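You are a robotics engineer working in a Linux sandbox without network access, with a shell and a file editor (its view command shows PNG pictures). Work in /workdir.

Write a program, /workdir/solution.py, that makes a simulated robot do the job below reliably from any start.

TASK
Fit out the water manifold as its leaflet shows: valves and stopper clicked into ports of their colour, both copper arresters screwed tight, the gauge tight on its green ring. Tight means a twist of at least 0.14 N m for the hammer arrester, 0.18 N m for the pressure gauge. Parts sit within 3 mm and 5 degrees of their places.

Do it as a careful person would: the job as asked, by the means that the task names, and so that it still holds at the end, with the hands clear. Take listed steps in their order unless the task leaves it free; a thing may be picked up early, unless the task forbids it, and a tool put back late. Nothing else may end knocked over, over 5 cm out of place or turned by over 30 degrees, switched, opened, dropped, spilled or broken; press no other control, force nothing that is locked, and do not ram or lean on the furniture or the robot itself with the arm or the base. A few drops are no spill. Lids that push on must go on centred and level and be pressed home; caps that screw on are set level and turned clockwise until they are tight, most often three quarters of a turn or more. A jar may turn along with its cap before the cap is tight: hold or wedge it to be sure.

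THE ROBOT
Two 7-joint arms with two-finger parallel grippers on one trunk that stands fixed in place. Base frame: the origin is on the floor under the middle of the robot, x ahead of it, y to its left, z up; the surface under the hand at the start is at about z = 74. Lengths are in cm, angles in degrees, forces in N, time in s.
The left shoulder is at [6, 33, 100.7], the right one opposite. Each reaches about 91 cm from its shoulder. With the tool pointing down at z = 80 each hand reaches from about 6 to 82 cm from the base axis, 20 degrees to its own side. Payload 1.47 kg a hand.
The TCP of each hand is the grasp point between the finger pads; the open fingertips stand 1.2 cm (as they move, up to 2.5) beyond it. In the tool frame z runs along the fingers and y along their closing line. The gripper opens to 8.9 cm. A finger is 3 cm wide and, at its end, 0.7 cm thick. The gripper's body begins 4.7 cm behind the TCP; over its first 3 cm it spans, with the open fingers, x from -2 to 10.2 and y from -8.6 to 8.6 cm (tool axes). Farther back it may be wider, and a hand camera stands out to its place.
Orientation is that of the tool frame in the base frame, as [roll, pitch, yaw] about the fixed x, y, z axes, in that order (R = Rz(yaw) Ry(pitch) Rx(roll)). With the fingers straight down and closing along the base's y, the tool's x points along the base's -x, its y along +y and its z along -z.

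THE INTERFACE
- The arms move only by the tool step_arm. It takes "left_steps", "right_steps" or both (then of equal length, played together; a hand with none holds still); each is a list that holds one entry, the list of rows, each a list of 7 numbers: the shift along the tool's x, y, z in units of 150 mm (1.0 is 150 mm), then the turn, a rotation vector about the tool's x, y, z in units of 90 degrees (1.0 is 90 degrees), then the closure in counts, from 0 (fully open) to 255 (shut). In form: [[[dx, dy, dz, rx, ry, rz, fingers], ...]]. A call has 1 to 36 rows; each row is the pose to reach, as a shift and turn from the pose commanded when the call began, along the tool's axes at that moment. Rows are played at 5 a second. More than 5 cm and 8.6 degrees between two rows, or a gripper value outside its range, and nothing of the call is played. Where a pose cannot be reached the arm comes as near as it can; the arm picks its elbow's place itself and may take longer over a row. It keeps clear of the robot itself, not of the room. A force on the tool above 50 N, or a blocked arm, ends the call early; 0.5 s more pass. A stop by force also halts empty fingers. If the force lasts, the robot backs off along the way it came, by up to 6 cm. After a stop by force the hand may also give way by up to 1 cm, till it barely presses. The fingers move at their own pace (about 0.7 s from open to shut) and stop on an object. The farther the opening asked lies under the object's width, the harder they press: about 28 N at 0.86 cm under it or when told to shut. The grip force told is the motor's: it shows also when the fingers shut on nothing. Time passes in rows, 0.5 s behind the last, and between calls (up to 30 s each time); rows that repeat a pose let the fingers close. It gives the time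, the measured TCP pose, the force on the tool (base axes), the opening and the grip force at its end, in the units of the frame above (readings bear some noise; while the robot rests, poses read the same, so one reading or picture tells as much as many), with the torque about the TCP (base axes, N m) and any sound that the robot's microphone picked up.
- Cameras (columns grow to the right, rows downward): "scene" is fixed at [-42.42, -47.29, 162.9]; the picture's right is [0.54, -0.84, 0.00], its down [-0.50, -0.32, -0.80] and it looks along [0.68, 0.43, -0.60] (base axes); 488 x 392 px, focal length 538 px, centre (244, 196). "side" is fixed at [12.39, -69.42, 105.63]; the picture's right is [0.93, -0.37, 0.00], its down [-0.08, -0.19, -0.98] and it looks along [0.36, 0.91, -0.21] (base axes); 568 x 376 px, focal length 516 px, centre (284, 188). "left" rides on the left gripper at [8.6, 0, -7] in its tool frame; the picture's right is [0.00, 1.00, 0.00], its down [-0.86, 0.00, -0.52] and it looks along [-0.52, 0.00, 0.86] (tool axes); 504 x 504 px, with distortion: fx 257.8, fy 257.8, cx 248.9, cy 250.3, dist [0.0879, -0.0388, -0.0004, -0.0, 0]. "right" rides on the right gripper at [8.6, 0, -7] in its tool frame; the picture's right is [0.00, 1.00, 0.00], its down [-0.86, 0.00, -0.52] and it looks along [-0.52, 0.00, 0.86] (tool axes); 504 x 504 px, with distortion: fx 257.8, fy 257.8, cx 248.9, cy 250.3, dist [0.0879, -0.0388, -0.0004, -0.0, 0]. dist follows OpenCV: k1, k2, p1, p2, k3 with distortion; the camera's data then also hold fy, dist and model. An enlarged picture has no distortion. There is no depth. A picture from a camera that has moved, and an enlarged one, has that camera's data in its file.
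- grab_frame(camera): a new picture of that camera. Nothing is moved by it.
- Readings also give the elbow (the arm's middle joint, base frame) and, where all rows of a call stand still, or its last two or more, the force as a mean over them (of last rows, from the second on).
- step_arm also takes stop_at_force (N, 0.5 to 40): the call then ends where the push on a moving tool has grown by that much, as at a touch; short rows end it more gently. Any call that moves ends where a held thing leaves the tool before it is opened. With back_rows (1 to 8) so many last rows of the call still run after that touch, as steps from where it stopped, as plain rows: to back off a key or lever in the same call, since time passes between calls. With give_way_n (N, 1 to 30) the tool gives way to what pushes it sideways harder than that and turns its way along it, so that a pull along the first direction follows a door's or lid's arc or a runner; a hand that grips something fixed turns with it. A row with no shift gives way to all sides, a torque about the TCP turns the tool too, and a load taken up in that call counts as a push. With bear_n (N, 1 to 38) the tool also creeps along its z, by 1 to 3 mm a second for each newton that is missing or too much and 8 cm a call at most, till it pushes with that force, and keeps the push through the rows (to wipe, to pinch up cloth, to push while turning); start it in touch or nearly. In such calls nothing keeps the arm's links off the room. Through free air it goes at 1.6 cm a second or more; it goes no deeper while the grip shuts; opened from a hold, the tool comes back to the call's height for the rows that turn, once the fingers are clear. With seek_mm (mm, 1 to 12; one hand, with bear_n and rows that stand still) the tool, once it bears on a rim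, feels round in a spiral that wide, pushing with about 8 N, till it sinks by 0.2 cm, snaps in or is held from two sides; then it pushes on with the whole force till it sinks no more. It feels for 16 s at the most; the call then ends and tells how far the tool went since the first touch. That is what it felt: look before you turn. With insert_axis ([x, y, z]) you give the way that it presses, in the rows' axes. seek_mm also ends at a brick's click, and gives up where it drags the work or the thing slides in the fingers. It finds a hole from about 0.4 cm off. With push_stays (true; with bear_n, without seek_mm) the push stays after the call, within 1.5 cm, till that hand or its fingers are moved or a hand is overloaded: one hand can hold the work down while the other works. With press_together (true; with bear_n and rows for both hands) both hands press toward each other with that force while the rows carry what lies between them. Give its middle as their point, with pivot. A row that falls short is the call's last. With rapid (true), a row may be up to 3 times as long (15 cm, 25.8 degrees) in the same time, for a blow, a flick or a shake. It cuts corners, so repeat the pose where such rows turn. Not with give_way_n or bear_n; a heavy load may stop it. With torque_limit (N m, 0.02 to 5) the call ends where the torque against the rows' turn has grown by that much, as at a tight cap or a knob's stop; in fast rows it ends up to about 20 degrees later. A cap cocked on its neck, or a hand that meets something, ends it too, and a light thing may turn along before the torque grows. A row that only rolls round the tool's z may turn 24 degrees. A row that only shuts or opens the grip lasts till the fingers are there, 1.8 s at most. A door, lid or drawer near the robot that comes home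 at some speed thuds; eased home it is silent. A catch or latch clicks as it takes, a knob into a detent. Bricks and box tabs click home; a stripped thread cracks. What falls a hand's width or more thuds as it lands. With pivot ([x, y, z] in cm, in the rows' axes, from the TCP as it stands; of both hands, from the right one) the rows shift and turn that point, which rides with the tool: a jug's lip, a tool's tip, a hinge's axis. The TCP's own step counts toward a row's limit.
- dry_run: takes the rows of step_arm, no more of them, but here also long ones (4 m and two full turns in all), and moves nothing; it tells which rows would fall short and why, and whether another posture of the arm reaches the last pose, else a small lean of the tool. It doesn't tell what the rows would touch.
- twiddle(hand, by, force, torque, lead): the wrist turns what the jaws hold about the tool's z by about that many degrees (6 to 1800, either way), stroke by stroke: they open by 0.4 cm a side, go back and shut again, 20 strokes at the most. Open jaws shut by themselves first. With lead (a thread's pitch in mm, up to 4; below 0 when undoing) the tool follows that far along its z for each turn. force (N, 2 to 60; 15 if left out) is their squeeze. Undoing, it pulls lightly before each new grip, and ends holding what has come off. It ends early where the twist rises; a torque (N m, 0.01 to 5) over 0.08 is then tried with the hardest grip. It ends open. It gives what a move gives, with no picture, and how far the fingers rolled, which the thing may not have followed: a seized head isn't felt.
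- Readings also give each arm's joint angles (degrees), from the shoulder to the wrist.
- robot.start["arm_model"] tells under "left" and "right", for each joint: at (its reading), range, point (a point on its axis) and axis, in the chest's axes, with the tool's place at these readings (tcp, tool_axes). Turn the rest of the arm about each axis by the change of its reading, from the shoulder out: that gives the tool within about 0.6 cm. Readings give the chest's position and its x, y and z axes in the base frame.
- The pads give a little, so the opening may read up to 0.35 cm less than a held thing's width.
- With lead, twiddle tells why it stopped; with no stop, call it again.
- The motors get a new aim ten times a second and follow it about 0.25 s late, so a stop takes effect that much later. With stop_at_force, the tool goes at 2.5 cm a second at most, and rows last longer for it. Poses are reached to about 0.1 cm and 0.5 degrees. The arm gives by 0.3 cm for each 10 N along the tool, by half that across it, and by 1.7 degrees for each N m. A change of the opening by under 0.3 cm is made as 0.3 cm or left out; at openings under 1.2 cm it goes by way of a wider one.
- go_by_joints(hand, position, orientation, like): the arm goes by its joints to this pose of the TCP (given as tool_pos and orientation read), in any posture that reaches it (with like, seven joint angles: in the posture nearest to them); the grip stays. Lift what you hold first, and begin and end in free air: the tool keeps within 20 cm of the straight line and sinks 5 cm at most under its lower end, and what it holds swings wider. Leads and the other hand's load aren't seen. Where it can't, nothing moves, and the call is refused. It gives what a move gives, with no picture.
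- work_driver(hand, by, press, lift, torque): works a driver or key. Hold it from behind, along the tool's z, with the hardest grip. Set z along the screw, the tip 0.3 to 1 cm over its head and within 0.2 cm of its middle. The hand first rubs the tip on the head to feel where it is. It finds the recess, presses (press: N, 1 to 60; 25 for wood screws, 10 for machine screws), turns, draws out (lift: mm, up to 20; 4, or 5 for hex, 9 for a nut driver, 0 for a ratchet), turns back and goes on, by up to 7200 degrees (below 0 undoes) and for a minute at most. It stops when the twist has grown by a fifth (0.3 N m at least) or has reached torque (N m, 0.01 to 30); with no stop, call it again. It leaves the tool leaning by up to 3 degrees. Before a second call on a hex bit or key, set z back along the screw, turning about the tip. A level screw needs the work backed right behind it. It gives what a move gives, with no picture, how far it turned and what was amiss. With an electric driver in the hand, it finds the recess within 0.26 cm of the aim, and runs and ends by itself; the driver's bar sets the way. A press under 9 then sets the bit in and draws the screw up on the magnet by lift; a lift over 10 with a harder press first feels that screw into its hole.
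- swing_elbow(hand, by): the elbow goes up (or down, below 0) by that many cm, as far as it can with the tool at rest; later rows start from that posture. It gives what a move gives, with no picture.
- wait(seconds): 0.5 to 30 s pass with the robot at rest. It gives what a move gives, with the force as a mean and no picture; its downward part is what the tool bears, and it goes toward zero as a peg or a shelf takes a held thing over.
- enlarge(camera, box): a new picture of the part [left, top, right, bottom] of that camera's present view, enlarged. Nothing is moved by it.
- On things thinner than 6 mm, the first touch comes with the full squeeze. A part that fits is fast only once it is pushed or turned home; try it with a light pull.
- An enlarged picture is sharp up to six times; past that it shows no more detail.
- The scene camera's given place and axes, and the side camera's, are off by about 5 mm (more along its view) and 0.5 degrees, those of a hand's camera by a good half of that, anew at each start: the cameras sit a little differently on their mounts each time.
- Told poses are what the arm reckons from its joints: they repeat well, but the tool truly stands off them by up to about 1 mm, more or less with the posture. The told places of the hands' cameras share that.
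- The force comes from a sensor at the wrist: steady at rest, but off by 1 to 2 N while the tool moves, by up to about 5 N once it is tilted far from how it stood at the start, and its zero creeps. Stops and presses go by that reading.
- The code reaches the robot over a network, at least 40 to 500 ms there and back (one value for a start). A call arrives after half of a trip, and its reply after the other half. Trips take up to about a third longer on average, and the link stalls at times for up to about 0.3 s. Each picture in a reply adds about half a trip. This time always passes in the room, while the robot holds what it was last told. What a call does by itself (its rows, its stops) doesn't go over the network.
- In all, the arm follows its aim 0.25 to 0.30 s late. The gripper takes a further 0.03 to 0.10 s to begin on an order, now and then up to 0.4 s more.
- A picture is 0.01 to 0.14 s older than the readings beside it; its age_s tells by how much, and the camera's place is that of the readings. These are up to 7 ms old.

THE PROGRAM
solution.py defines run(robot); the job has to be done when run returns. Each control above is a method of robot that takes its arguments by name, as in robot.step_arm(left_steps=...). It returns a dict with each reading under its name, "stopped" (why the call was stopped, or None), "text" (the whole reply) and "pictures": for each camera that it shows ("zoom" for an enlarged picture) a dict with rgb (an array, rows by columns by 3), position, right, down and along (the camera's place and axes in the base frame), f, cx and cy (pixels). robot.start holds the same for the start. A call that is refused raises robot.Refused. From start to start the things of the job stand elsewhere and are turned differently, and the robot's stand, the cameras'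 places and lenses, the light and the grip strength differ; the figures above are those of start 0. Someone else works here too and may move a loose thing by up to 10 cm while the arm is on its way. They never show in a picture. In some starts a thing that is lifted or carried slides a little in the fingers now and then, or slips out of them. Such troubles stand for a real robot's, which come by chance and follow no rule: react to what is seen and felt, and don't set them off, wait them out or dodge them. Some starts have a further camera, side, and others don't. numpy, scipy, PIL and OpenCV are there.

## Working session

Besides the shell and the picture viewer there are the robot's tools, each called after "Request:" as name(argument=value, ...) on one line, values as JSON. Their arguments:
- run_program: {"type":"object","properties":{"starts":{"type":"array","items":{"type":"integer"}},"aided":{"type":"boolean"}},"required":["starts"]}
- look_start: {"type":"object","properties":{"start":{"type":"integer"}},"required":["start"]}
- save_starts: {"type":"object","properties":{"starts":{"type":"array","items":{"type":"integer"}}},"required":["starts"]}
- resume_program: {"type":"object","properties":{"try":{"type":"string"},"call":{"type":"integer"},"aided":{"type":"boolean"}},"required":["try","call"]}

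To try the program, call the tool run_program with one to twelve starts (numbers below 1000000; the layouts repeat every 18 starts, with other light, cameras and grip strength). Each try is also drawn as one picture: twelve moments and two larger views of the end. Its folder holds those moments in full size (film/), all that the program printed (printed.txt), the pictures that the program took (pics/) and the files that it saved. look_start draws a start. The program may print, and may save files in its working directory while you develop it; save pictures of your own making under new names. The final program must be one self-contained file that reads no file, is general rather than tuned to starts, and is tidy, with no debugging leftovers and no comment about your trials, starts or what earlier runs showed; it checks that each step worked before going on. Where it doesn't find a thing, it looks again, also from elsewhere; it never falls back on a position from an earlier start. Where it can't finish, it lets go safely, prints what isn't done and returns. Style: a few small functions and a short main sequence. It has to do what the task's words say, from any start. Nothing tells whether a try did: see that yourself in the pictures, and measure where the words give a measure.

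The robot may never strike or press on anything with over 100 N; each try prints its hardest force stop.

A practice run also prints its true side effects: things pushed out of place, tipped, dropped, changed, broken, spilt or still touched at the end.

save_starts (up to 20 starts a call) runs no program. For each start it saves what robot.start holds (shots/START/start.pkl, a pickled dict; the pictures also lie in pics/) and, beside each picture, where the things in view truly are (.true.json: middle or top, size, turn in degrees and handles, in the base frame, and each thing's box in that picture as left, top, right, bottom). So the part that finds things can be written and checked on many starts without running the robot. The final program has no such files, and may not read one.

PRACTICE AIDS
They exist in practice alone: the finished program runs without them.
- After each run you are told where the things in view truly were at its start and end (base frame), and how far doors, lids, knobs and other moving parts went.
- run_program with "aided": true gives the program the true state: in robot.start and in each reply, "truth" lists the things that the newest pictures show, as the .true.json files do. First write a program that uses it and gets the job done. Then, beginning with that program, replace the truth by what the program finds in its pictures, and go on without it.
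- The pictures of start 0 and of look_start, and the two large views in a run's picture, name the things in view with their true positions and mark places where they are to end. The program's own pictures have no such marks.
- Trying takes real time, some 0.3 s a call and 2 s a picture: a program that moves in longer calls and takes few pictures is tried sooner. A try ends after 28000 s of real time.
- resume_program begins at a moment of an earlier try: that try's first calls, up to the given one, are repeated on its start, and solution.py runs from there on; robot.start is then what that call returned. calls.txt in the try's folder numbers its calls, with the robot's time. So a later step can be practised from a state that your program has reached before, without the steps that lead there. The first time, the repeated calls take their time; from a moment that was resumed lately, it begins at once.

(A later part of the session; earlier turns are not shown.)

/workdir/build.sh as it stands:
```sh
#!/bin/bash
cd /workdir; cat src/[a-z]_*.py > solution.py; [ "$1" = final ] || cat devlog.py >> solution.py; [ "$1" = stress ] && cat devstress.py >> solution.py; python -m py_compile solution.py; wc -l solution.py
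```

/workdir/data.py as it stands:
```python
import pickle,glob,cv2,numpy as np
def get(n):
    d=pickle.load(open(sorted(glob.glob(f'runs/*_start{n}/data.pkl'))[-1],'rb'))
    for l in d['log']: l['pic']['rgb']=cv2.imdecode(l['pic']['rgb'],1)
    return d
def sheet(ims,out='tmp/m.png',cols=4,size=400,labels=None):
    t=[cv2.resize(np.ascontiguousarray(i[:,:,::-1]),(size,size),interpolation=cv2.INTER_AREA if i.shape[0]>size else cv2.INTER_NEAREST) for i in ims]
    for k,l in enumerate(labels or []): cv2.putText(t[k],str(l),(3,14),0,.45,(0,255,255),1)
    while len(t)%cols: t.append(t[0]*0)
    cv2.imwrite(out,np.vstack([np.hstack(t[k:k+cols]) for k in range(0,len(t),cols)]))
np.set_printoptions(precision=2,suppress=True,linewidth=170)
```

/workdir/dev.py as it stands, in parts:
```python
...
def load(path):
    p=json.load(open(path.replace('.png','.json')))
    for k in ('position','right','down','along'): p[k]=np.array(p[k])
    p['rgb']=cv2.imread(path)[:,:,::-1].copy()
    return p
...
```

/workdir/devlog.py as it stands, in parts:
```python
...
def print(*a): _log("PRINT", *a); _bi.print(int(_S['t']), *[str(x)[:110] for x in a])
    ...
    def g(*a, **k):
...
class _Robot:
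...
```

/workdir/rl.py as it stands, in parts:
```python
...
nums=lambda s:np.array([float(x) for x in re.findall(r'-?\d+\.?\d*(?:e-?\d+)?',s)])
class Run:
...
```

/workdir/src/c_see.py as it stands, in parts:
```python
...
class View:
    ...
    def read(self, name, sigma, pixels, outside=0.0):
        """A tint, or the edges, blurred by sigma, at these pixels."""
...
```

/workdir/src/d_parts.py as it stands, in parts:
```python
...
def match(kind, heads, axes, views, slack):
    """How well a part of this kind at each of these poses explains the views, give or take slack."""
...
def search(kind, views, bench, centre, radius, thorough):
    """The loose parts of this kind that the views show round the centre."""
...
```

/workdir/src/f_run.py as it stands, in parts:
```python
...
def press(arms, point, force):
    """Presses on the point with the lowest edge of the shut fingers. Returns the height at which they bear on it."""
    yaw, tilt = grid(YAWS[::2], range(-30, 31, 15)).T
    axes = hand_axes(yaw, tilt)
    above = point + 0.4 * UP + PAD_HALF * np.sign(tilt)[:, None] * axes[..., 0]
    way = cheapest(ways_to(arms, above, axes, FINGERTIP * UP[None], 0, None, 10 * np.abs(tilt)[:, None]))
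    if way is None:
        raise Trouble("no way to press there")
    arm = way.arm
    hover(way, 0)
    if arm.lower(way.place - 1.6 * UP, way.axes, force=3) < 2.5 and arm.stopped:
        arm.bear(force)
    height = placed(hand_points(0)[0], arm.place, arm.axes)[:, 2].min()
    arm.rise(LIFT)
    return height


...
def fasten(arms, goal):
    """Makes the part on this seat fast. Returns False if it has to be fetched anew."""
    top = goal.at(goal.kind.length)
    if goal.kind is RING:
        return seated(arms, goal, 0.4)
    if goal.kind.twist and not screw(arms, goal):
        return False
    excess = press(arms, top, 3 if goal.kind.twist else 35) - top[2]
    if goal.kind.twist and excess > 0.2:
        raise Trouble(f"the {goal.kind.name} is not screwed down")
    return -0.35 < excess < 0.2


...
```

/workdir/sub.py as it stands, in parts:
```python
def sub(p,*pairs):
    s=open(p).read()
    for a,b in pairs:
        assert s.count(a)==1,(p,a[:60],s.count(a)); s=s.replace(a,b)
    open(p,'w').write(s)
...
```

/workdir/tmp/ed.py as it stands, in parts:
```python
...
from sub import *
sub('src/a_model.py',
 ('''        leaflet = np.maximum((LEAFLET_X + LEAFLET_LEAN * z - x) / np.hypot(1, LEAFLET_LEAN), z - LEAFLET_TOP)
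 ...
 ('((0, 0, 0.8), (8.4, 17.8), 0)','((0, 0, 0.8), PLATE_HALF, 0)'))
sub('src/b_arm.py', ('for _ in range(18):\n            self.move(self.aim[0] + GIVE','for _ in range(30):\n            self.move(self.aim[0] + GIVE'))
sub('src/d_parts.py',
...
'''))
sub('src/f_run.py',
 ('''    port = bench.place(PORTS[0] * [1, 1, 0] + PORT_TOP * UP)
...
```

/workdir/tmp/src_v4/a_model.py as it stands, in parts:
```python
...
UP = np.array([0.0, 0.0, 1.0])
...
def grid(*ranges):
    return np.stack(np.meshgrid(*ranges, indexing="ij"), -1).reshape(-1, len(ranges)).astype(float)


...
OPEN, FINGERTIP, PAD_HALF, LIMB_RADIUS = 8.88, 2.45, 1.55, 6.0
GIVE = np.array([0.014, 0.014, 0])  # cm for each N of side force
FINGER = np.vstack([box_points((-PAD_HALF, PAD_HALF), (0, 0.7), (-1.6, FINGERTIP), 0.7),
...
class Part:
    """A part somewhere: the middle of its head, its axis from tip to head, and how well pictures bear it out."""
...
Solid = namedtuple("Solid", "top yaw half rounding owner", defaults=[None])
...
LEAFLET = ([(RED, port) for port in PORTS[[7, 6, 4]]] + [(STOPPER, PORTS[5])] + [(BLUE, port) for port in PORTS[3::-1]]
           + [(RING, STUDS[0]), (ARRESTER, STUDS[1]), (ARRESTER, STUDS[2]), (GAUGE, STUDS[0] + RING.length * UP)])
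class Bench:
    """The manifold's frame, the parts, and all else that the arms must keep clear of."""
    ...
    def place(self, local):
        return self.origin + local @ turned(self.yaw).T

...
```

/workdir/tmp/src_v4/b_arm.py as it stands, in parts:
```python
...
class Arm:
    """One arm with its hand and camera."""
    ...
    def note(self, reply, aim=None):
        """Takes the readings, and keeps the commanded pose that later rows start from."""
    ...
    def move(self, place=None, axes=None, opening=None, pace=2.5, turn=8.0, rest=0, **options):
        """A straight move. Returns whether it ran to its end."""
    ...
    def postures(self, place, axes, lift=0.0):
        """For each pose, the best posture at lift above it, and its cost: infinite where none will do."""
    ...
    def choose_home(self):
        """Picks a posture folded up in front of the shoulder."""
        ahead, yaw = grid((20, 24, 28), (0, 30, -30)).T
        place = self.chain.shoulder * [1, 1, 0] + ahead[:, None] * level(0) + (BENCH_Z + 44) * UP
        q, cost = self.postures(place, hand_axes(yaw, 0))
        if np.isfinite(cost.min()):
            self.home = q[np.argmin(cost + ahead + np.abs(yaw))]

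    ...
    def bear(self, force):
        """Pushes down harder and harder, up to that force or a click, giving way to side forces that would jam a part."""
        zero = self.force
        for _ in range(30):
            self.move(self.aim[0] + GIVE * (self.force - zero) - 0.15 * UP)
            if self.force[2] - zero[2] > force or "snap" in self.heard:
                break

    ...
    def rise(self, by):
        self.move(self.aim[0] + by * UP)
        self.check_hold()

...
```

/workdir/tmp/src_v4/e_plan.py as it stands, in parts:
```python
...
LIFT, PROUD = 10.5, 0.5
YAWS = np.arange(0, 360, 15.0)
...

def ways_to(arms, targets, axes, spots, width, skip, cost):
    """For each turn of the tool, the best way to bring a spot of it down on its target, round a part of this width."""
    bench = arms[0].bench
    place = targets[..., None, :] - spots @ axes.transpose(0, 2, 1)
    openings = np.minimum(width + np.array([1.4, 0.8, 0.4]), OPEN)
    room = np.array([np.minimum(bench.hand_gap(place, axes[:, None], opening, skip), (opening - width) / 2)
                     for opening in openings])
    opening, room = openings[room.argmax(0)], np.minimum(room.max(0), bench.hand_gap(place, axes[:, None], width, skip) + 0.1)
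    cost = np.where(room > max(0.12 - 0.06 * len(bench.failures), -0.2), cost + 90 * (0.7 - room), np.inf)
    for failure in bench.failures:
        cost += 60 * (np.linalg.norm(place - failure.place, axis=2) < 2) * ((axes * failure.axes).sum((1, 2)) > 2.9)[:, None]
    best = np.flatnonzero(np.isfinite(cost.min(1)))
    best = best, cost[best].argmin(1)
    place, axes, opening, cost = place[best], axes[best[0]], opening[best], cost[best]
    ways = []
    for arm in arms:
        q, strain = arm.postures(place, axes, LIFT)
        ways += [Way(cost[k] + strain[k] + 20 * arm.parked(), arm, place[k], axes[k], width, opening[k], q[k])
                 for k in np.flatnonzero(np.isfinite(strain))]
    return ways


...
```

```bash
cd /workdir; grep "= origin" runs/022_start34/log.txt | cut -c1-70; sed -n 120,160p runs/022_start34/log.txt | sed -E 's/ +/ /g; s/\[ /[/g; s/, /,/g' | cut -c1-150; sed -n 226,250p runs/022_start34/log.txt | sed -E 's/ +/ /g; s/\[ /[/g; s/, /,/g' | cut -c1-130
```

```text
  50.5  = origin [71.01  9.63 74.  ] 0.44908130900614185 [array([-0.27
 110.7 prior score [0.64] [array([0.64])]
 110.7 fit <red valve [-9.64 29.43 1.24] [0.96 -0.27 0.04] 0.64 err[-0.15 0.17 -0.22] tilt88/90>
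 110.7 = True (0.2s)
 115.9 #74 step l [-9.16 29.19 3.13] [-179.7,35.0,-13.5] w4.25 F[-0.4,0.9,1.7] T0.06 {'stop_at_force': 6} 
 117.0 #75 step l [-9.18 29.22 3.18] [-179.7,35.0,-13.5] w2.85 F[-0.8,0.8,2.0] T0.05 
 118.5 #76 step l [-9.14 29.23 5.25] [-179.7,34.9,-13.5] w2.85 F[-0.3,0.6,0.7] T0.05 {'stop_at_force': 12} 
 120.0 #77 step l [-9.17 29.16 13.74] [-180.0,35.1,-13.7] w2.85 F[-0.6,0.5,1.2] T0.03 
 120.0 insert left <red valve [3.4 13.35 7.78] [0. 0. 1.] 1.00 err[9.61 -5.09 4.53] tilt0/101>
 124.2 #78 go_b l [2.96 11.57 19.13] [180.0,-55.0,74.9] w2.85 dq5 
 124.2 sight_held left
 125.3 #79 go_b l [2.96 11.6 19.15] [-180.0,-54.9,74.9] w2.85 dq5 
 130.4 #80 step l [3. 11.66 9.34] [179.5,-55.4,75.4] w2.85 F[0.5,0.1,0.1] T-0.18 {'stop_at_force': 4} 12 (left hand): the force on the tool changed by
 133.8 #81 step l [3.06 11.62 8.77] [-179.8,-56.2,75.8] w2.85 F[-1.6,-0.2,0.9] T-0.24 {'bear_n': 8,'seek_mm': 5} row 2 (left hand): it sank and bears 
 134.9 #82 step l [3.06 11.62 8.75] [-179.7,-56.1,75.8] w4.22 F[-1.7,-0.9,-0.2] T-0.17 
 136.6 #83 step l [3.06 11.63 19.24] [-179.7,-56.1,75.7] w4.22 F[-1.8,-0.5,-0.3] T-0.2 
 136.6 fasten <red valve [3.4 13.35 7.78] [0. 0. 1.] 1.00 err[-0.09 0.01 -0.67] tilt0/1>
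 136.6 press [3.4 13.35 8.67] 35
 138.0 #84 step l [3.07 11.64 19.25] [-179.7,-56.2,75.8] w0.0 F[-1.6,-0.7,-0.5] T-0.18 
 140.8 #85 go_b l [3.42 13.28 22. ] [-180.0,0.1,0.1] w0.0 dq6 
 145.9 #86 step l [3.44 13.35 11.73] [-179.9,0.1,0.1] w0.0 F[0.2,0.2,1.0] T0.0 {'stop_at_force': 3} 12 (left hand): the force on the tool changed by a
 146.8 #87 step l [3.44 13.35 11.73] [-179.9,0.1,0.1] w0.0 F[-0.1,0.0,2.4] T-0.01 
 147.7 #88 step l [3.45 13.35 11.73] [-179.9,0.1,0.1] w0.0 F[-1.2,0.3,5.3] T0.01 
 148.5 #89 step l [3.45 13.35 11.73] [-179.9,0.1,0.1] w0.0 F[-1.6,0.5,6.3] T0.0 
 149.4 #90 step l [3.43 13.35 11.72] [-179.9,-0.1,0.2] w0.0 F[-1.3,0.8,8.1] T0.01 
 150.2 #91 step l [3.43 13.33 11.72] [-179.9,-0.1,0.2] w0.0 F[-1.7,0.7,9.6] T0.0 
 151.1 #92 step l [3.43 13.31 11.69] [-179.9,-0.1,0.2] w0.0 F[-2.5,1.0,11.3] T0.0 
 152.0 #93 step l [3.44 13.34 11.64] [-179.9,-0.2,0.2] w0.0 F[-2.8,0.3,12.5] T0.0 
 152.8 #94 step l [3.41 13.35 11.62] [-179.9,-0.4,0.2] w0.0 F[-2.3,0.7,13.9] T0.01 
 153.7 #95 step l [3.42 13.32 11.6 ] [-179.9,-0.4,0.2] w0.0 F[-2.7,0.7,15.1] T0.0 
 154.6 #96 step l [3.41 13.37 11.57] [180.0,-0.4,0.2] w0.0 F[-3.4,0.8,17.2] T0.0 
 155.5 #97 step l [3.42 13.36 11.55] [180.0,-0.4,0.2] w0.0 F[-3.8,0.8,18.5] T0.0 
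 156.3 #98 step l [3.37 13.39 11.53] [180.0,-0.7,0.2] w0.0 F[-2.5,0.6,18.7] T0.01 
 157.2 #99 step l [3.35 13.4 11.13] [180.0,-0.7,0.2] w0.0 F[0.2,0.5,14.9] T-0.01 snap
 158.9 #100 step l [2.95 13.39 20.17] [-180.0,0.2,0.2] w0.0 F[0.0,0.2,-0.2] T-0.01 
 158.9 = 82.66 (0.2s)
 158.9 = True (0.2s)
 158.9 fit red valve [3.4 8.15 4. ]
 158.9 look_closely <red valve [-12.12 -4.6 1.49] [1. -0.04 0.04] 0.71 err[0.1 -0. 0.04] tilt88/90> False
 160.8 #101 go_b l [-11.4 -0.87 17.24] [-179.8,0.1,-60.2] w0.0 dq1 
 162.2 #102 step l [-11.39 -0.86 17.2 ] [-179.9,0.1,-60.2] w8.88 F[-0.1,0.0,0.4] T0.0 
 162.2 #103 pic32 left
 234.4 press [3.4 8.15 8.67] 35
 235.8 #138 step l [3.47 9.97 19.51] [179.2,45.2,88.9] w0.0 F[1.4,-0.1,-0.9] T-0.17 
 237.9 #139 go_b l [2.76 8.15 22.31] [179.9,-15.2,-0.1] w0.0 dq1 
 243.0 #140 step l [2.78 8.15 12. ] [179.8,-15.2,0.0] w0.0 F[-0.4,0.0,0.5] T0.0 {'stop_at_force': 3} 12 (left hand): the force on 
 243.9 #141 step l [2.79 8.14 12. ] [179.8,-15.2,0.0] w0.0 F[-0.3,0.1,1.7] T0.0 
 244.7 #142 step l [2.79 8.14 12. ] [179.8,-15.3,0.0] w0.0 F[-1.8,0.5,4.4] T-0.01 
 245.6 #143 step l [2.79 8.14 12. ] [179.8,-15.3,0.0] w0.0 F[-2.4,0.4,5.6] T-0.01 
 246.5 #144 step l [2.77 8.1 11.99] [179.8,-15.4,0.0] w0.0 F[-2.4,0.4,7.2] T0.01 
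 247.4 #145 step l [2.78 8.12 11.98] [179.7,-15.4,0.0] w0.0 F[-3.1,0.0,8.6] T0.02 
 248.2 #146 step l [2.74 8.08 11.92] [179.7,-15.5,0.0] w0.0 F[-3.7,0.4,10.2] T0.0 
 249.1 #147 step l [2.71 8.09 11.87] [179.9,-15.1,0.0] w0.0 F[-3.9,0.3,11.2] T0.03 
 250.0 #148 step l [2.69 8.07 11.84] [179.9,-15.1,0.0] w0.0 F[-4.5,-0.1,13.0] T0.04 
 250.9 #149 step l [2.63 8.04 11.84] [179.8,-15.2,0.0] w0.0 F[-3.7,0.0,13.7] T0.02 
 251.8 #150 step l [2.63 8.04 11.83] [179.8,-15.3,0.0] w0.0 F[-4.1,0.2,15.0] T0.02 
 252.6 #151 step l [2.62 8.02 11.82] [179.8,-15.3,0.0] w0.0 F[-5.6,0.2,17.3] T0.02 
 253.5 #152 step l [2.59 8.01 11.81] [179.8,-15.5,0.0] w0.0 F[-4.6,0.7,18.1] T0.03 
 254.4 #153 step l [2.58 8.02 11.8 ] [179.8,-15.6,0.0] w0.0 F[-5.0,0.0,19.8] T0.05 
 255.3 #154 step l [2.56 8.02 11.79] [179.7,-15.6,0.0] w0.0 F[-5.5,0.1,21.3] T0.05 
 256.1 #155 step l [2.53 8.01 11.78] [179.7,-15.8,0.1] w0.0 F[-5.0,0.7,22.9] T0.04 
 257.0 #156 step l [2.52 8.01 11.77] [179.7,-15.8,0.1] w0.0 F[-5.7,0.8,23.9] T0.04 
 257.9 #157 step l [2.49 8.02 11.75] [179.7,-16.0,0.2] w0.0 F[-3.5,0.3,24.1] T0.07 
 258.8 #158 step l [2.48 8.02 11.74] [179.7,-16.1,0.1] w0.0 F[-4.9,0.7,26.4] T0.05 
 260.5 #159 step l [2.03 8.15 19.72] [-180.0,-14.8,0.0] w0.0 F[0.1,-0.1,-0.8] T0.0 
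 260.5 = 82.95 (0.2s)
 260.5 = False (0.2s)
```

Request:
save_starts(starts=[34,30,31,32,33,40,45])

```text
shots/34: start.pkl, pics/000_scene.true.json, pics/000_right.true.json, pics/000_left.true.json, pics/000_side.true.json
shots/30: start.pkl, pics/000_scene.true.json, pics/000_right.true.json, pics/000_left.true.json, pics/000_side.true.json
shots/31: start.pkl, pics/000_scene.true.json, pics/000_right.true.json, pics/000_left.true.json, pics/000_side.true.json
shots/32: start.pkl, pics/000_scene.true.json, pics/000_right.true.json, pics/000_left.true.json, pics/000_side.true.json
shots/33: start.pkl, pics/000_scene.true.json, pics/000_right.true.json, pics/000_left.true.json, pics/000_side.true.json
shots/40: start.pkl, pics/000_scene.true.json, pics/000_right.true.json, pics/000_left.true.json, pics/000_side.true.json
shots/45: start.pkl, pics/000_scene.true.json, pics/000_right.true.json, pics/000_left.true.json, pics/000_side.true.json
```

```bash
cd /workdir; python - <<'EOF'
from sub import *
sub('src/b_arm.py',
('''        """Pushes down harder and harder, up to that force or a click, giving way to side forces that would jam a part."""
        zero = self.force
        for _ in range(30):
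            self.move(self.aim[0] + GIVE * (self.force - zero) - 0.15 * UP)
''','''        """Pushes down harder and harder, up to that force or a click. Side forces and side drift, which jam a part, are eased."""
        zero, spot = self.force, self.place
        for _ in range(30):
            self.move(self.aim[0] + (GIVE * (self.force - zero) + 0.5 * (spot - self.place)) * [1, 1, 0] - 0.15 * UP)
'''))
sub('src/a_model.py',('GIVE = np.array([0.014, 0.014, 0])  #','GIVE = 0.014  #'))
sub('src/e_plan.py',('def ways_to(arms, targets, axes, spots, width, skip, cost):','def ways_to(arms, targets, axes, spots, width, skip, cost, lift=LIFT):'),('arm.postures(place, axes, LIFT)\n        ways','arm.postures(place, axes, lift)\n        ways'))
sub('src/f_run.py',('grid(YAWS[::2], range(-30, 31, 15)).T','grid(YAWS[::2], (0, -5, 5, -10, 10, -20, 20, -30, 30)).T'),
('10 * np.abs(tilt)[:, None]))','10 * np.abs(tilt)[:, None], LIFT / 2))'),
('''.min()
    arm.rise(LIFT)
''','''.min()
    arm.rise(LIFT / 2)
'''),('3 if goal.kind.twist else 35','3 if goal.kind.twist else 31'))
EOF
cat > devres.py <<'EOF'


# ---- dev resume harness
def _setup(robot, n, origin, yaw, fitted=0, errs=None, cols=None):
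    import pickle
    now = robot.start; robot = _Robot(robot); robot.start = pickle.load(open(f'/workdir/shots/{n}/start.pkl', 'rb'))
    bench = Bench(); arms = [Arm(robot, side, bench) for side in ("left", "right")]; arms[0].other, arms[1].other = arms[::-1]
    bench.columns = [Solid(arm.chain.shoulder + 8 * UP, 0, (0, 0), 7.5) for arm in arms]
    bench.origin, bench.yaw = np.array(origin), yaw
    for k, arm in enumerate(arms):
        arm.choose_home(); arm.note(now); arm.opening = float(arm.width)
        if errs: arm.eye_error, arm.bench_colour = np.array(errs[k]), np.array(cols[k])
    bench.fitted = [Part(kind, bench.place(seat) + kind.middle * UP, UP) for kind, seat in LEAFLET[:fitted]]
    return arms, bench
EOF
cat e2.py | tail -25; grep -n "resume\|start.pkl" e1.py e2.py d1.py dev.py | head; grep -E "^ *[0-9.]+ +(#[0-9]+ .*|fasten.*)" runs/022_start34/log.txt | grep -B1 fasten | cut -c1-75 | head -20
```

```text
LIT={'arm_model': {'left': {'at': [-42.28, -35.02, 24.04, 128.13, 13.59, 84.63, 156.48], 'range': [[-175.0, 175.0], [-116.0, 118.0], [-175.0, 175.0], [-3.0, 181.0], [-175.0, 175.0], [-95.0, 178.0], [-175.0, 175.0]], 'point': [[6.0, 33.0, 0.0], [6.0, 33.0, 0.0], [-6.44, 21.69, 23.99], [-2.1, 22.75, 26.75], [30.55, 34.96, 31.05], [30.55, 34.96, 31.05], [37.52, 37.99, 21.35]], 'axis': [[0.0, 0.0, -1.0], [-0.6727, 0.7399, 0.0], [0.4246, 0.3861, -0.8189], [-0.3675, 0.9001, 0.2338], [-0.9131, -0.397, 0.0933], [-0.3988, 0.9171, -0.0001], [-0.0003, -0.0001, 1.0]], 'slides': [False, False, False, False, False, False, False], 'tcp': [37.52, 37.99, 6.37], 'tool_axes': [[-1.0, 0.0003, -0.0003], [0.0003, 1.0, 0.0001], [0.0003, 0.0001, -1.0]]}, 'right': {'at': [38.53, 14.74, 5.93, 85.56, -1.52, 79.75, -135.43], 'range': [[-175.0, 175.0], [-116.0, 118.0], [-175.0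, 175.0], [-3.0, 181.0], [-175.0, 175.0], [-95.0, 178.0], [-175.0, 175.0]], 'point': [[6.0, -33.0, 0.0], [6.0, -33.0, 0.0], [11.83, -28.36, 28.34], [15.44, -24.79, 27.01], [40.59, -0.33, 28.56], [40.59, -0.33, 28.56], [46.01, 5.0, 18.86]], 'axis': [[0.0, 0.0, 1.0], [-0.6229, 0.7823, 0.0], [0.199, 0.1584, 0.9671], [-0.6977, 0.7159, 0.0263], [0.7015, 0.6902, -0.1774], [-0.7013, 0.7129, 0.0002], [0.0002, 0.0006, -1.0]], 'slides': [False, False, False, False, False, False, False], 'tcp': [46.02, 5.01, 3.88], 'tool_axes': [[-1.0, 0.0006, -0.0002], [0.0006, 1.0, 0.0006], [0.0002, 0.0006, -1.0]]}}, 'chest axes': [[1.0, 0.0, 0.0], [0.0, 1.0, 0.0], [0.0, 0.0, 1.0]], 'chest position': [0.01, 0.01, 100.68]}
LENS={'left': {'position': [28.94, 37.99, 114.09], 'right': [0.001, 1.0, -0.0005], 'down': [0.8554, -0.0006, 0.5181], 'along': [0.5181, -0.001, -0.8554]}, 'right': {'position': [37.37, 4.97, 111.53], 'right': [0.0011, 1.0, -0.0003], 'down': [0.8555, -0.0007, 0.5179], 'along': [0.5179, -0.0008, -0.8555]}}
np.set_printoptions(precision=1,suppress=True)
def run(robot):
    class R: 
        start={**robot.start,**LIT,'pictures':{h:{k:np.array(v) for k,v in l.items()} for h,l in LENS.items()}}
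    b=Bench(); b.origin=np.array([61,9.6,74.]); arms=[Arm(R,s,b) for s in ('left','right')]; arms[0].other,arms[1].other=arms[::-1]
    b.columns=[Solid(a.chain.shoulder+8*UP,0,(0,0),7.5) for a in arms]
    a=arms[0]; a.robot=robot; a.opening=0
    a.held=Part(BLUE,b.place(np.array([-11.54,16.14,11.98])),np.array([-.75,-.02,.66])).pinched(a.place,a.axes)
    q0=a.q.copy(); print(q0)
    def go(q):
        p,ax=(v[0] for v in a.chain.forward(q[None])[:2])
        try: a.note(robot.go_by_joints(hand='left',position=p.tolist(),orientation=Rotation.from_matrix(ax).as_euler('xyz',degrees=True).tolist(),like=q.tolist())); return 'ok%d'%np.abs(a.q-q).max()
        except robot.Refused as e: return 'NO '+str(e)[:22]
    ws=sorted(layings(a,a),key=lambda w:w.cost)
    for w in ws[:14]:
        rt=a.route(w.posture); path=np.linspace(a.q,rt[0],21); tcp,ax=a.chain.forward(path)[:2]
        stray=np.linalg.norm(tcp-np.linspace(tcp[0],tcp[-1],21),axis=1).max(); sag=min(tcp[0,2],tcp[-1,2])-tcp[:,2].min()
        r=go(rt[0]); 
        if r[0]=='N': r+=' half:'+go(path[10])+' '+go(rt[0])
        print(len(rt),rt[0].round().astype(int),'z%.0f stray%.0f sag%.1f tilt%.0f'%(tcp[-1,2],stray,sag,np.degrees(np.arcsin(ax[-1,2,0]))),r,'back',go(q0),a.width)
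        if np.abs(a.q-q0).max()>15: break
 136.6    #83 step l [ 3.06 11.63 19.24] [-179.7, -56.1, 75.7] w4.22 F[-1.8
 136.6   fasten  <red valve [ 3.4  13.35  7.78] [0. 0. 1.] 1.00 err[-0.09  
--
 234.4    #137 step l [ 3.41  9.99 19.4 ] [179.3, 45.1, 89.0] w4.03 F[1.2, 
 234.4   fasten  <red valve [3.4  8.15 7.78] [0. 0. 1.] 1.00 err[-0.05  0.0
--
 301.7    #180 step l [ 3.44  8.21 19.51] [179.6, 1.1, 74.9] w4.0 F[-0.1, 0
 301.7   fasten  <red valve [3.4  8.15 7.78] [0. 0. 1.] 1.00 err[-0.05  0.0
--
 375.7    #226 step l [ 1.77 -3.91 19.3 ] [-179.8, 44.1, -134.1] w4.03 F[-1
 375.7   fasten  <red valve [ 3.4  -2.25  7.78] [0. 0. 1.] 1.00 err[ 0.03 -
--
 478.9    #286 step l [ 1.47  2.95 18.37] [-180.0, 39.8, -179.8] w3.66 F[0.
 478.9   fasten  <stopper [3.4  2.95 6.49] [0. 0. 1.] 1.00 err[-0.01  0.01 
--
 590.6    #341 step l [-4.02 12.19 20.02] [-179.1, 55.1, -117.3] w4.03 F[-1
 590.6   fasten  <blue valve [-3.4  13.35  7.78] [0. 0. 1.] 1.00 err[-0.09 
--
 731.7    #415 step l [-5.11  6.65 19.98] [-179.0, 45.0, -134.8] w4.03 F[-1
 731.7   fasten  <blue valve [-3.4   8.15  7.78] [0. 0. 1.] 1.00 err[-0.05 
```

```bash
cd /workdir; cat > mkres.py <<'EOF'
"""mkres.py RUNDIR FITTED 'body' -> solution.py for resume_program"""
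from rl import *
name,fitted,body=sys.argv[1:4]; r=Run(name); n=name.split('start')[1]; s=pickle.load(open(f'shots/{n}/start.pkl','rb'))
L=lambda v:np.asarray(v).tolist()
lit={k:v for k,v in s.items() if k not in('pictures','text','truth')}; lit=json.loads(json.dumps(lit,default=L))
lens={h:{k:L(v) for k,v in s['pictures'][h].items() if k!='rgb'} for h in('left','right')}
os.system('./build.sh >/dev/null')
open('solution.py','a').write(f'''

def _run(robot):
    now = robot.start; robot.start = {lit!r}
    robot.start['pictures'] = {{h: dict({{k: np.array(v) if isinstance(v, list) else v for k, v in l.items()}}, rgb=np.zeros((504, 504, 3))) for h, l in {lens!r}.items()}}
    bench = Bench(); arms = [Arm(robot, side, bench) for side in ("left", "right")]; arms[0].other, arms[1].other = arms[::-1]
    bench.columns = [Solid(arm.chain.shoulder + 8 * UP, 0, (0, 0), 7.5) for arm in arms]
    bench.origin, bench.yaw = np.array({L(r.b.origin)}), {float(r.b.yaw)}
    for arm, e, c in zip(arms, {[L(r.err[h]) for h in('left','right')]}, {[L(r.col[h]) for h in('left','right')]}):
        arm.choose_home(); arm.note(now); arm.opening = float(arm.width); arm.eye_error, arm.bench_colour = np.array(e), np.array(c)
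    goals = [Part(kind, bench.place(seat) + kind.middle * UP, UP) for kind, seat in LEAFLET]; bench.fitted = goals[:{fitted}]
'''+''.join('    '+l+'\n' for l in body.split('\n')))
os.system('python -m py_compile solution.py')
EOF
python mkres.py 022_start34 2 'print(fasten(arms, goals[1]))'; tail -3 solution.py | cut -c1-200; sed -n 136,138p runs/022_start34/calls.txt | cut -c1-100
```

```text
        arm.choose_home(); arm.note(now); arm.opening = float(arm.width); arm.eye_error, arm.bench_colour = np.array(e), np.array(c)
    goals = [Part(kind, bench.place(seat) + kind.middle * UP, UP) for kind, seat in LEAFLET]; bench.fitted = goals[:2]
    print(fasten(arms, goals[1]))
136 232.7 s step_arm
137 234.4 s step_arm
138 235.8 s step_arm
```

Request:
resume_program(try="022_start34", call=137, aided=true)

```text
start 34: the program ran to its end; ended at 255 s after 17 calls; force stops 1, the hardest at 50 N; side effects: none; picture: runs/025_start34/film.png
truly, at the start (base frame, cm): sealing ring middle [45.6, -2.6, 74.4], turned -87.0 degrees; valve cartridge middle [61.0, 20.2, 75.4], turned -116.0 degrees; valve cartridge middle [45.2, 7.5, 75.3], turned 167.0 degrees; valve cartridge middle [60.6, 14.4, 75.3], turned 166.0 degrees; blanking stopper middle [49.3, 34.4, 75.2], turned -132.0 degrees; valve cartridge middle [57.4, 5.0, 75.4], turned 177.0 degrees; valve cartridge middle [44.7, 14.2, 75.4], turned 162.0 degrees; valve cartridge middle [64.7, 28.1, 75.8], turned 62.0 degrees; valve cartridge middle [59.9, 39.2, 75.4], turned 166.0 degrees; hammer arrester middle [56.9, -3.7, 75.3], turned -7.0 degrees; hammer arrester middle [50.6, 3.2, 75.3], turned -8.0 degrees; pressure gauge middle [58.3, -12.1, 76.2], turned 13.0 degrees; valve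 block middle [53.3, 18.5, 75.0], turned -90.0 degrees
truly, at the end (base frame, cm): sealing ring middle [45.6, -2.6, 74.4], turned -87.0 degrees; valve cartridge middle [61.0, 20.2, 75.4], turned -116.0 degrees; valve cartridge middle [45.2, 7.5, 75.3], turned 167.0 degrees; valve cartridge middle [60.6, 14.4, 75.3], turned 166.0 degrees; blanking stopper middle [49.3, 34.4, 75.2], turned -132.0 degrees; valve cartridge middle [74.4, 17.8, 80.4], turned 112.0 degrees; valve cartridge middle [44.7, 14.2, 75.4], turned 162.0 degrees; valve cartridge middle [64.7, 28.1, 75.8], turned 62.0 degrees; valve cartridge middle [74.4, 23.0, 80.4], turned -105.0 degrees; hammer arrester middle [56.9, -3.7, 75.3], turned -7.0 degrees; hammer arrester middle [50.6, 3.2, 75.3], turned -8.0 degrees; pressure gauge middle [58.3, -12.1, 76.2], turned 13.0 degrees; leaflet middle [95.9, 8.2, 87.3], turned -106.0 degrees; valve block middle [53.3, 18.5, 75.0], turned -90.0 degrees
truly, parts that move: side window slides from 0 (shut) to 300 (open) mm: -0 at the start, -0 to -0 on the way, -0 at the end; green mailer left inner wall turns from 90 (shut) to 0 (open) degrees: 0 at the start, 0 to 0 on the way, 0 at the end; green mailer left wall top turns from 90 (shut) to 0 (open) degrees: 0 at the start, 0 to 0 on the way, 0 at the end; green mailer left front ear turns from 90 (shut) to 0 (open) degrees: -0 at the start, -0 to -0 on the way, -0 at the end; green mailer left outer wall turns from 90 (shut) to 0 (open) degrees: -0 at the start, -0 to -0 on the way, -0 at the end
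253 !! 16 step_arm stopped in row 1 (left hand): the force on the tool passed its limit at 50 N (the readings are from after the  snap
254 True
254 END fitted 2 pics 0 cpu 0 real 23 MB 95
```

```bash
cd /workdir; cut -c1-125 runs/025_start34/log.txt | sed -E 's/ +/ /g; s/\[ /[/g; s/, /,/g'; ls runs | tail -3
```

```text
 0.0 fasten <red valve [3.4 8.15 7.78] [0. 0. 1.] 1.00>
 0.0 press [3.4 8.15 8.67] 31
 235.9 #1 step l [3.47 9.97 19.49] [179.2,45.2,88.9] w0.0 F[1.4,-0.3,-1.0] T-0.16 
 238.7 #2 go_b l [3.4 8.21 16.76] [-179.8,-0.1,119.9] w0.0 dq1 
 241.8 #3 step l [3.4 8.2 11.7] [-179.8,-0.1,119.9] w0.0 F[0.5,0.4,1.0] T0.0 {'stop_at_force': 3} w 6 (left hand): t
 242.7 #4 step l [3.4 8.2 11.7] [-179.9,-0.1,119.9] w0.0 F[0.2,0.4,2.2] T0.0 
 243.5 #5 step l [3.41 8.2 11.7 ] [-179.9,-0.1,119.9] w0.0 F[-0.8,0.6,5.2] T-0.01 
 244.4 #6 step l [3.43 8.21 11.7 ] [-179.9,-0.1,119.9] w0.0 F[-1.3,0.7,6.3] T0.0 
 245.2 #7 step l [3.43 8.21 11.7 ] [179.9,-0.1,119.9] w0.0 F[-1.1,1.2,8.2] T-0.01 
 246.1 #8 step l [3.44 8.21 11.7 ] [179.9,0.0,119.9] w0.0 F[-1.6,1.3,9.3] T0.0 
 247.0 #9 step l [3.38 8.22 11.67] [179.8,0.1,119.9] w0.0 F[-0.8,1.0,11.3] T-0.01 
 247.9 #10 step l [3.4 8.21 11.65] [179.7,0.1,119.9] w0.0 F[-1.4,1.1,12.4] T-0.01 
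 248.7 #11 step l [3.38 8.22 11.64] [179.7,0.2,119.9] w0.0 F[-1.4,1.2,13.5] T0.0 
 249.6 #12 step l [3.39 8.22 11.61] [179.6,0.2,119.9] w0.0 F[-2.0,1.5,15.6] T0.0 
 250.5 #13 step l [3.42 8.25 11.58] [179.6,0.3,119.9] w0.0 F[-2.3,1.7,16.8] T0.0 
 251.4 #14 step l [3.4 8.24 11.56] [179.5,0.3,120.0] w0.0 F[-2.2,1.7,17.8] T0.0 
 252.2 #15 step l [3.4 8.24 11.54] [179.4,0.3,120.0] w0.0 F[-2.4,1.9,19.0] T-0.01 
 253.4 #16 step l [3.33 8.21 11.14] [179.7,0.0,119.9] w0.0 F[-1.8,-0.2,2.7] T0.01 e tool passed its limit at 50 N (
 253.4 PRINT !! 16 step_arm stopped in row 1 (left hand): the force on the tool passed its limit at 50 N (the readings are
 254.8 #17 step l [3.42 8.22 16.35] [179.6,0.1,120.0] w0.0 F[-0.2,0.2,0.4] T-0.01 
 254.8 = 82.69 (0.2s)
 254.8 = True (0.2s)
 254.8 PRINT True
 254.8 PRINT END fitted 2 pics 0 cpu 0 real 23 MB 95
023_start45
023_start52
025_start34
```

```bash
cd /workdir; python mkres.py 022_start34 3 'print(fasten(arms, goals[2]))'
```

```text
(no output)
```

Request:
resume_program(try="022_start34", call=226)

```text
start 34: the program ran to its end; ended at 405 s after 27 calls; force stops 0; side effects: none; picture: runs/026_start34/film.png
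truly, at the start (base frame, cm): sealing ring middle [45.6, -2.6, 74.4], turned -87.0 degrees; valve cartridge middle [61.0, 20.2, 75.4], turned -116.0 degrees; valve cartridge middle [45.2, 7.5, 75.3], turned 167.0 degrees; valve cartridge middle [60.6, 14.4, 75.3], turned 166.0 degrees; blanking stopper middle [49.3, 34.4, 75.2], turned -132.0 degrees; valve cartridge middle [57.4, 5.0, 75.4], turned 177.0 degrees; valve cartridge middle [44.7, 14.2, 75.4], turned 162.0 degrees; valve cartridge middle [64.7, 28.1, 75.8], turned 62.0 degrees; valve cartridge middle [59.9, 39.2, 75.4], turned 166.0 degrees; hammer arrester middle [56.9, -3.7, 75.3], turned -7.0 degrees; hammer arrester middle [50.6, 3.2, 75.3], turned -8.0 degrees; pressure gauge middle [58.3, -12.1, 76.2], turned 13.0 degrees; valve block middle [53.3, 18.5, 75.0], turned -90.0 degrees
truly, at the end (base frame, cm): sealing ring middle [45.6, -2.6, 74.4], turned -87.0 degrees; valve cartridge middle [61.0, 20.2, 75.4], turned -116.0 degrees; valve cartridge middle [74.3, 7.4, 80.4], turned -157.0 degrees; valve cartridge middle [60.6, 14.4, 75.3], turned 166.0 degrees; blanking stopper middle [49.3, 34.4, 75.2], turned -132.0 degrees; valve cartridge middle [74.3, 17.8, 80.8], turned 144.0 degrees; valve cartridge middle [44.7, 14.2, 75.4], turned 162.0 degrees; valve cartridge middle [74.4, 23.0, 80.4], turned -105.0 degrees; hammer arrester middle [56.9, -3.7, 75.3], turned -7.0 degrees; hammer arrester middle [50.6, 3.2, 75.3], turned -8.0 degrees; pressure gauge middle [58.3, -12.1, 76.2], turned 13.0 degrees; leaflet middle [95.9, 8.2, 87.3], turned -106.0 degrees; valve block middle [53.3, 18.5, 75.0], turned -90.0 degrees; key tin middle [75.0, -34.0, 74.8], turned -87.0 degrees
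truly, parts that move: green mailer left inner wall turns from 90 (shut) to 0 (open) degrees: 0 at the start, 0 to 0 on the way, 0 at the end; green mailer left front ear turns from 90 (shut) to 0 (open) degrees: -0 at the start, -0 to -0 on the way, -0 at the end
405 True
405 END fitted 3 pics 0 cpu 0 real 33 MB 95
```

```bash
cd /workdir; cut -c1-125 runs/$(ls runs | tail -1)/log.txt | sed -E 's/ +/ /g; s/\[ /[/g; s/, /,/g' | awk 'NR<6 || NR%3==0 || /snap|=/'
```

```text
 0.0 fasten <red valve [3.4 -2.25 7.78] [0. 0. 1.] 1.00>
 0.0 press [3.4 -2.25 8.67] 31
 377.0 #1 step l [1.42 -4.14 20.28] [-179.8,43.9,-134.8] w0.0 F[-0.9,-0.4,-0.8] T-0.04 
 379.3 #2 go_b l [4.32 -2.74 16.95] [-179.9,-10.1,-29.9] w0.0 dq1 
 382.2 #3 step l [4.35 -2.78 12.65] [-179.8,-10.1,-30.1] w0.0 F[0.1,0.1,0.2] T-0.01 {'stop_at_force': 3} w 6 (left ha
 383.9 #4 step l [4.39 -2.78 12.6 ] [-179.8,-10.2,-30.1] w0.0 F[0.6,0.2,3.2] T-0.02 
 386.5 #7 step l [4.42 -2.76 12.52] [-179.6,-10.4,-30.1] w0.0 F[0.9,0.7,6.5] T-0.03 
 389.1 #10 step l [4.44 -2.74 12.43] [-179.5,-10.7,-30.1] w0.0 F[1.7,1.1,9.5] T-0.02 
 391.8 #13 step l [4.45 -2.7 12.09] [-179.4,-10.6,-30.1] w0.0 F[0.8,2.5,10.7] T-0.05 
 394.4 #16 step l [4.47 -2.7 12.08] [-179.2,-11.0,-30.1] w0.0 F[2.7,2.6,15.1] T-0.06 
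 397.1 #19 step l [4.53 -2.68 12.03] [-179.1,-11.1,-30.0] w0.0 F[2.7,3.7,18.9] T-0.07 
 399.7 #22 step l [4.5 -2.59 11.9 ] [-179.0,-11.3,-30.0] w0.0 F[3.6,4.2,20.7] T-0.08 
 402.3 #25 step l [4.59 -2.62 11.79] [-178.8,-11.5,-30.0] w0.0 F[4.0,5.1,24.2] T-0.1 
 403.2 #26 step l [4.58 -2.52 11.44] [-178.8,-11.4,-30.0] w0.0 F[6.1,5.9,21.8] T-0.14 snap
 405.2 = 82.72 (0.2s)
 405.2 = True (0.2s)
 405.2 PRINT END fitted 3 pics 0 cpu 0 real 33 MB 95
```

```bash
cd /workdir; cat > slips.py <<'EOF'
import re,glob,sys
for f in sorted(glob.glob('runs/*/log.txt')):
    if f<'runs/'+sys.argv[1]: continue
    L=open(f).read().split('\n'); picks=0; out=[]
    for i,l in enumerate(L):
        if re.match(r' *[\d.]+ +pick',l): picks+=1
        if 'PRINT' in l and 'slipped' in l and not any('DROP' in x for x in L[i-5:i]):
            j=max(k for k in range(i) if re.match(r' *[\d.]+ +pick',L[k])); g=[k for k in range(j,i) if re.search(r'#\d+ (step|go_b)',L[k])]
            t0=[float(L[k].split()[0]) for k in g if "'stop_at_force': 12" in L[k]]
            last=re.sub(r' +',' ',L[g[-1]]); ph=[x.split()[1] for x in L[j:i] if re.match(r' *[\d.]+ +(pick|insert|sight_held|lay_down)',x)][-1]
            out.append(f"   {l.split('PRINT')[1].split(',')[0]} +{float(l.split()[0])-(t0[0] if t0 else 0):.0f}s {ph} {last.split('#')[1][:42]}")
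    print(f[5:-8],'picks',picks,'slips',len(out),*out,sep=' ')
EOF
python slips.py 017 | cut -c1-330
```

```text
017_start19 picks 0 slips 0
017_start20 picks 0 slips 0
017_start21 picks 0 slips 0
017_start27 picks 0 slips 0
018_start19 picks 9 slips 0
018_start21 picks 12 slips 1     stopper +670s lay_down 420 step r [-21.08 -32.05 4.04] [-179.9, 2
018_start23 picks 4 slips 0
020_start19 picks 16 slips 0
020_start21 picks 12 slips 0
020_start22 picks 22 slips 1     arrester +1420s sight_held 580 step l [ 2.98 -7.25 19.92] [179.9, 49.
020_start23 picks 14 slips 0
020_start24 picks 25 slips 2     blue valve +741s pick 389 step l [-17.5 26.91 11.56] [180.0, -0.     gauge +1321s lay_down 700 step l [ -3.31 -13.15 21.19] [-179.3, 
021_start18 picks 16 slips 0
021_start19 picks 18 slips 0
021_start21 picks 16 slips 1     stopper +6s lay_down 227 go_b l [ -2.55 -29.88 13.52] [179.7, 1
021_start22 picks 15 slips 0
021_start23 picks 0 slips 0
021_start24 picks 20 slips 3     red valve +2s pick 132 step l [-10.16 -5.57 14.1 ] [179.9, -0     blue valve +4s lay_down 331 go_b l [-12.72 -24.88 13.95] [-179.8,      blue valve +2s pick 361 step l [-5.54 25.32 11.56] [179.7, -45
022_start20 picks 14 slips 0
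022_start23 picks 16 slips 0
022_start25 picks 18 slips 1     red valve +3s insert 138 go_b l [-8.25 25.3 18.26] [179.8, -27.
022_start26 picks 13 slips 0
022_start27 picks 21 slips 2     arrester +20s sight_held 526 step r [ 5.54 -11.56 10.84] [179.9, 48     arrester +2s pick 734 step r [ -0.54 -26.45 13.24] [-179.9, 
022_start28 picks 16 slips 0
022_start29 picks 13 slips 0
022_start34 picks 19 slips 0
023_start30 picks 11 slips 0
023_start31 picks 4 slips 0
023_start32 picks 24 slips 0
023_start33 picks 8 slips 0
023_start35 picks 24 slips 0
023_start37 picks 29 slips 2     blue valve +4s insert 554 go_b l [-2.83 21.26 15.8 ] [-156.1, -1     arrester +4s insert 857 go_b r [ -3.76 -18.18 17.03] [153.1, -
023_start40 picks 18 slips 0
023_start45 picks 10 slips 1     stopper +5s lay_down 398 step l [-6.93 26.22 13.68] [179.9, 17.
023_start52 picks 9 slips 1     red valve +1s pick 148 step l [-25.28 0.23 14.16] [-179.9, -4
025_start34 picks 0 slips 0
026_start34 picks 0 slips 0
```

```bash
cd /workdir; for n in 30 31 32 33 35 40 45 52; do echo "== $n $(grep '= origin' runs/023_start$n/log.txt | cut -c19-45) $(grep ' block' runs/023_start$n/log.txt | head -1 | cut -c9-60)"; grep -E "DROP|PRINT" runs/023_start$n/log.txt | grep -v "!!" | sed -E 's/ +/ /g; s/\[ /[/g; s/PRINT //; s/red valve/R/g; s/blue valve/B/g; s/, attempt [0-9]+//' | grep -v "slipped" | awk '{t=$1; $1=""; if ($0!=p) printf "%d%s |", t, substr($0,1,48); p=$0}'; echo; done
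```

```text
== 30 46.02  9.72 73.95] 0.237438   block [-17.71   8.92   2.09]
317 DROP R [3.44 -2.32 18.76] |339 R: there is no way to grip the R |601 DROP stopper [3.41 2.92 17.48] |665 GAVE UP stopper picture cap |689 DROP B [-3.27 12.06 18.54] |1111 GAVE UP B picture cap |1111 Stopped: stress over. Not fitted: B, B, ring, a |1114 END fitted 6 pics 221 cpu 167 real 1688 MB 325 |
== 31 45.91 14.67 73.93] -0.07350   block [-17.75   8.81   2.14]
166 DROP R [0.56 13.56 17.52] |186 R: there is no way to grip the R |316 DROP R [-2.88 3.05 15.61] |338 R: there is no way to grip the R |504 GAVE UP R the R could not be fitted |517 R: there is no way to grip the R |697 R: the fingers met something at the R |714 R: there is no way to grip the R |739 GAVE UP R the R could not be fitted |739 Stopped: stress over. Not fitted: R, R, stopper |753 END fitted 1 pics 157 cpu 227 real 1199 MB 324 |
== 32 46.   14.54 73.97] -0.03467   block [-17.69   8.9    2.1 ]
175 DROP R [4. 15.31 18.3 ] |286 R: no clear way for the arm |503 GAVE UP R the R could not be fitted |514 R: no clear way for the arm |737 GAVE UP R the R could not be fitted |737 Stopped: stress over. Not fitted: R, R, stopper |737 END fitted 1 pics 162 cpu 114 real 1126 MB 326 |
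== 33 61.04  9.7  73.98] -0.00079   block [-17.75   8.84   2.09]
154 DROP R [2.27 14.46 17.44] |215 R: there is no way to grip the R |323 DROP R [2.61 9.78 18.27] |520 GAVE UP R picture cap |559 R: there is no way to grip the R |697 stopper: there is no way to grip the stopper |784 DROP stopper [3.39 2.93 17.54] |911 GAVE UP stopper picture cap |911 Stopped: stress over. Not fitted: R, stopper, B |914 END fitted 2 pics 198 cpu 151 real 1384 MB 300 |
== 35 61.04  9.67 74.04] 0.171591   block [-17.63   8.95   2.11]
234 DROP R [3.38 8.21 18.8 ] |433 DROP R [6.61 -1.04 19.41] |696 DROP B [-3.46 13.38 18.77] |1059 DROP ring [-3.74 -13.47 15.72] |1151 DROP arrester [3.44 -7.98 20.36] |1392 DROP arrester [-0.72 -15.34 17.51] |1593 DROP gauge [-7.25 -14.75 18.72] |1755 GAVE UP gauge picture cap |1759 END fitted 11 pics 222 cpu 122 real 2558 MB 300 |
== 40 46.03 14.65 74.  ] -0.00546   block [-17.66   8.81   2.1 ]
129 DROP R [1.13 11.22 18.07] |546 DROP B [-0.7 3.56 17.19] |762 B: there is no way to grip the B |912 GAVE UP B the B could not be fitted |942 DROP ring [-3.37 -13.35 15.99] |1311 DROP gauge [-8.52 -17.55 17.76] |1471 GAVE UP gauge picture cap |1471 Stopped: stress over. Not fitted: arrester, gau |1472 END fitted 10 pics 232 cpu 210 real 2336 MB 297 |
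== 45 51.03  9.65 73.95] -0.12836   block [-17.67   8.81   2.12]
163 DROP R [3.17 13.92 18.7 ] |288 DROP R [3.35 8.13 18.78] |545 R: there is no way to grip the R |607 GAVE UP R picture cap |732 DROP stopper [3.79 3.76 17.69] |804 GAVE UP stopper picture cap |804 Stopped: stress over. Not fitted: R, stopper, B |805 END fitted 2 pics 191 cpu 163 real 1327 MB 324 |
== 52 71.04  9.65 74.04] 0.274836   block [-17.68   9.     2.08]
110 R: the R was not gripped well |373 R: it is not home |466 R: the R did not come free |688 GAVE UP R picture cap |835 DROP stopper [3.45 2.91 17.5 ] |862 GAVE UP stopper picture cap |862 Stopped: stress over. Not fitted: R, stopper, B |865 END fitted 2 pics 197 cpu 148 real 1399 MB 285 |
```

```bash
cd /workdir; cat > ng.py <<'EOF'
"""cases of 'no way to grip' -> tmp/ng.pkl"""
from rl import *
C=[]; seen=set()
for name in sorted(os.listdir('runs')):
    if not os.path.exists(f'runs/{name}/log.txt') or name<'023': continue
    L=open(f'runs/{name}/log.txt').read().split('\n'); 
    if not any('= origin' in l for l in L): continue
    r=Run(name); done=[]; cur=None
    for i,l in enumerate(L):
        if re.match(r' *[\d.]+ fit ',l): cur=[k for k,(kd,s) in enumerate(LEAFLET) if kd.name in l and np.abs(nums(l.split('[')[1])-s).max()<.05][0]
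        if re.match(r' *[\d.]+ +fasten',l) and cur not in done: done.append(cur)
        if 'PRINT' in l and 'no way to grip' in l:
            g=[x for x in L[i-40:i] if re.match(r' *[\d.]+ +grips',x)]; kn=l.split('grip the ')[1]; g=[x for x in g if kn in x][-1]; v=nums(g.split('<')[1])
            key=(name,*np.round(v[:2]/1.5))
            if key in seen: continue
            seen.add(key); C.append(dict(name=name,kind=kn,head=v[:3],axis=v[3:6],done=list(done),origin=r.b.origin,yaw=r.b.yaw,t=float(l.split()[0]))); print(name[4:],l.split()[0],kn,v,done)
pickle.dump(C,open('tmp/ng.pkl','wb'))
EOF
python ng.py
```

```text
start30 339.3 red valve [14.35  1.2   1.34 -0.43  0.9   0.04  0.68 -0.02  0.18 -0.06 88.   90.  ] [None]
start31 186.0 red valve [ 0.01  8.6   2.31 -0.14 -0.98  0.14  0.63 -0.16  0.08  0.03 82.   83.  ] []
start31 338.0 red valve [-0.28  4.27  2.18 -0.11  0.99 -0.01  0.53 -0.11  0.02  0.02 90.   90.  ] [None]
start31 504.1 red valve [ 0.15  7.85  3.65 -0.2  -0.43  0.88  0.51  0.06 -1.45  0.31 28.   83.  ] [None]
start33 215.9 red valve [ 0.08 15.38  2.06  0.3   0.96  0.02  0.6  -0.1   0.   -0.08 89.   90.  ] []
start33 559.8 red valve [-0.44 36.97  1.35 -0.95 -0.3   0.02  0.78  0.08  0.1   0.01 89.   90.  ] [None]
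start33 697.7 stopper [12.96 13.74  2.71  0.09  0.09  0.99  0.53 38.43  7.86  0.71  8.   90.  ] [None]
start40 762.5 blue valve [ 0.14  0.33  2.11  0.14 -0.99  0.02  0.63  0.08  0.01 -0.   89.   90.  ] [None]
start45 545.8 red valve [  0.39  10.82   1.66   0.01   0.02  -1.     0.66   0.13   0.04  -0.05 179.   180.  ] [None]
```

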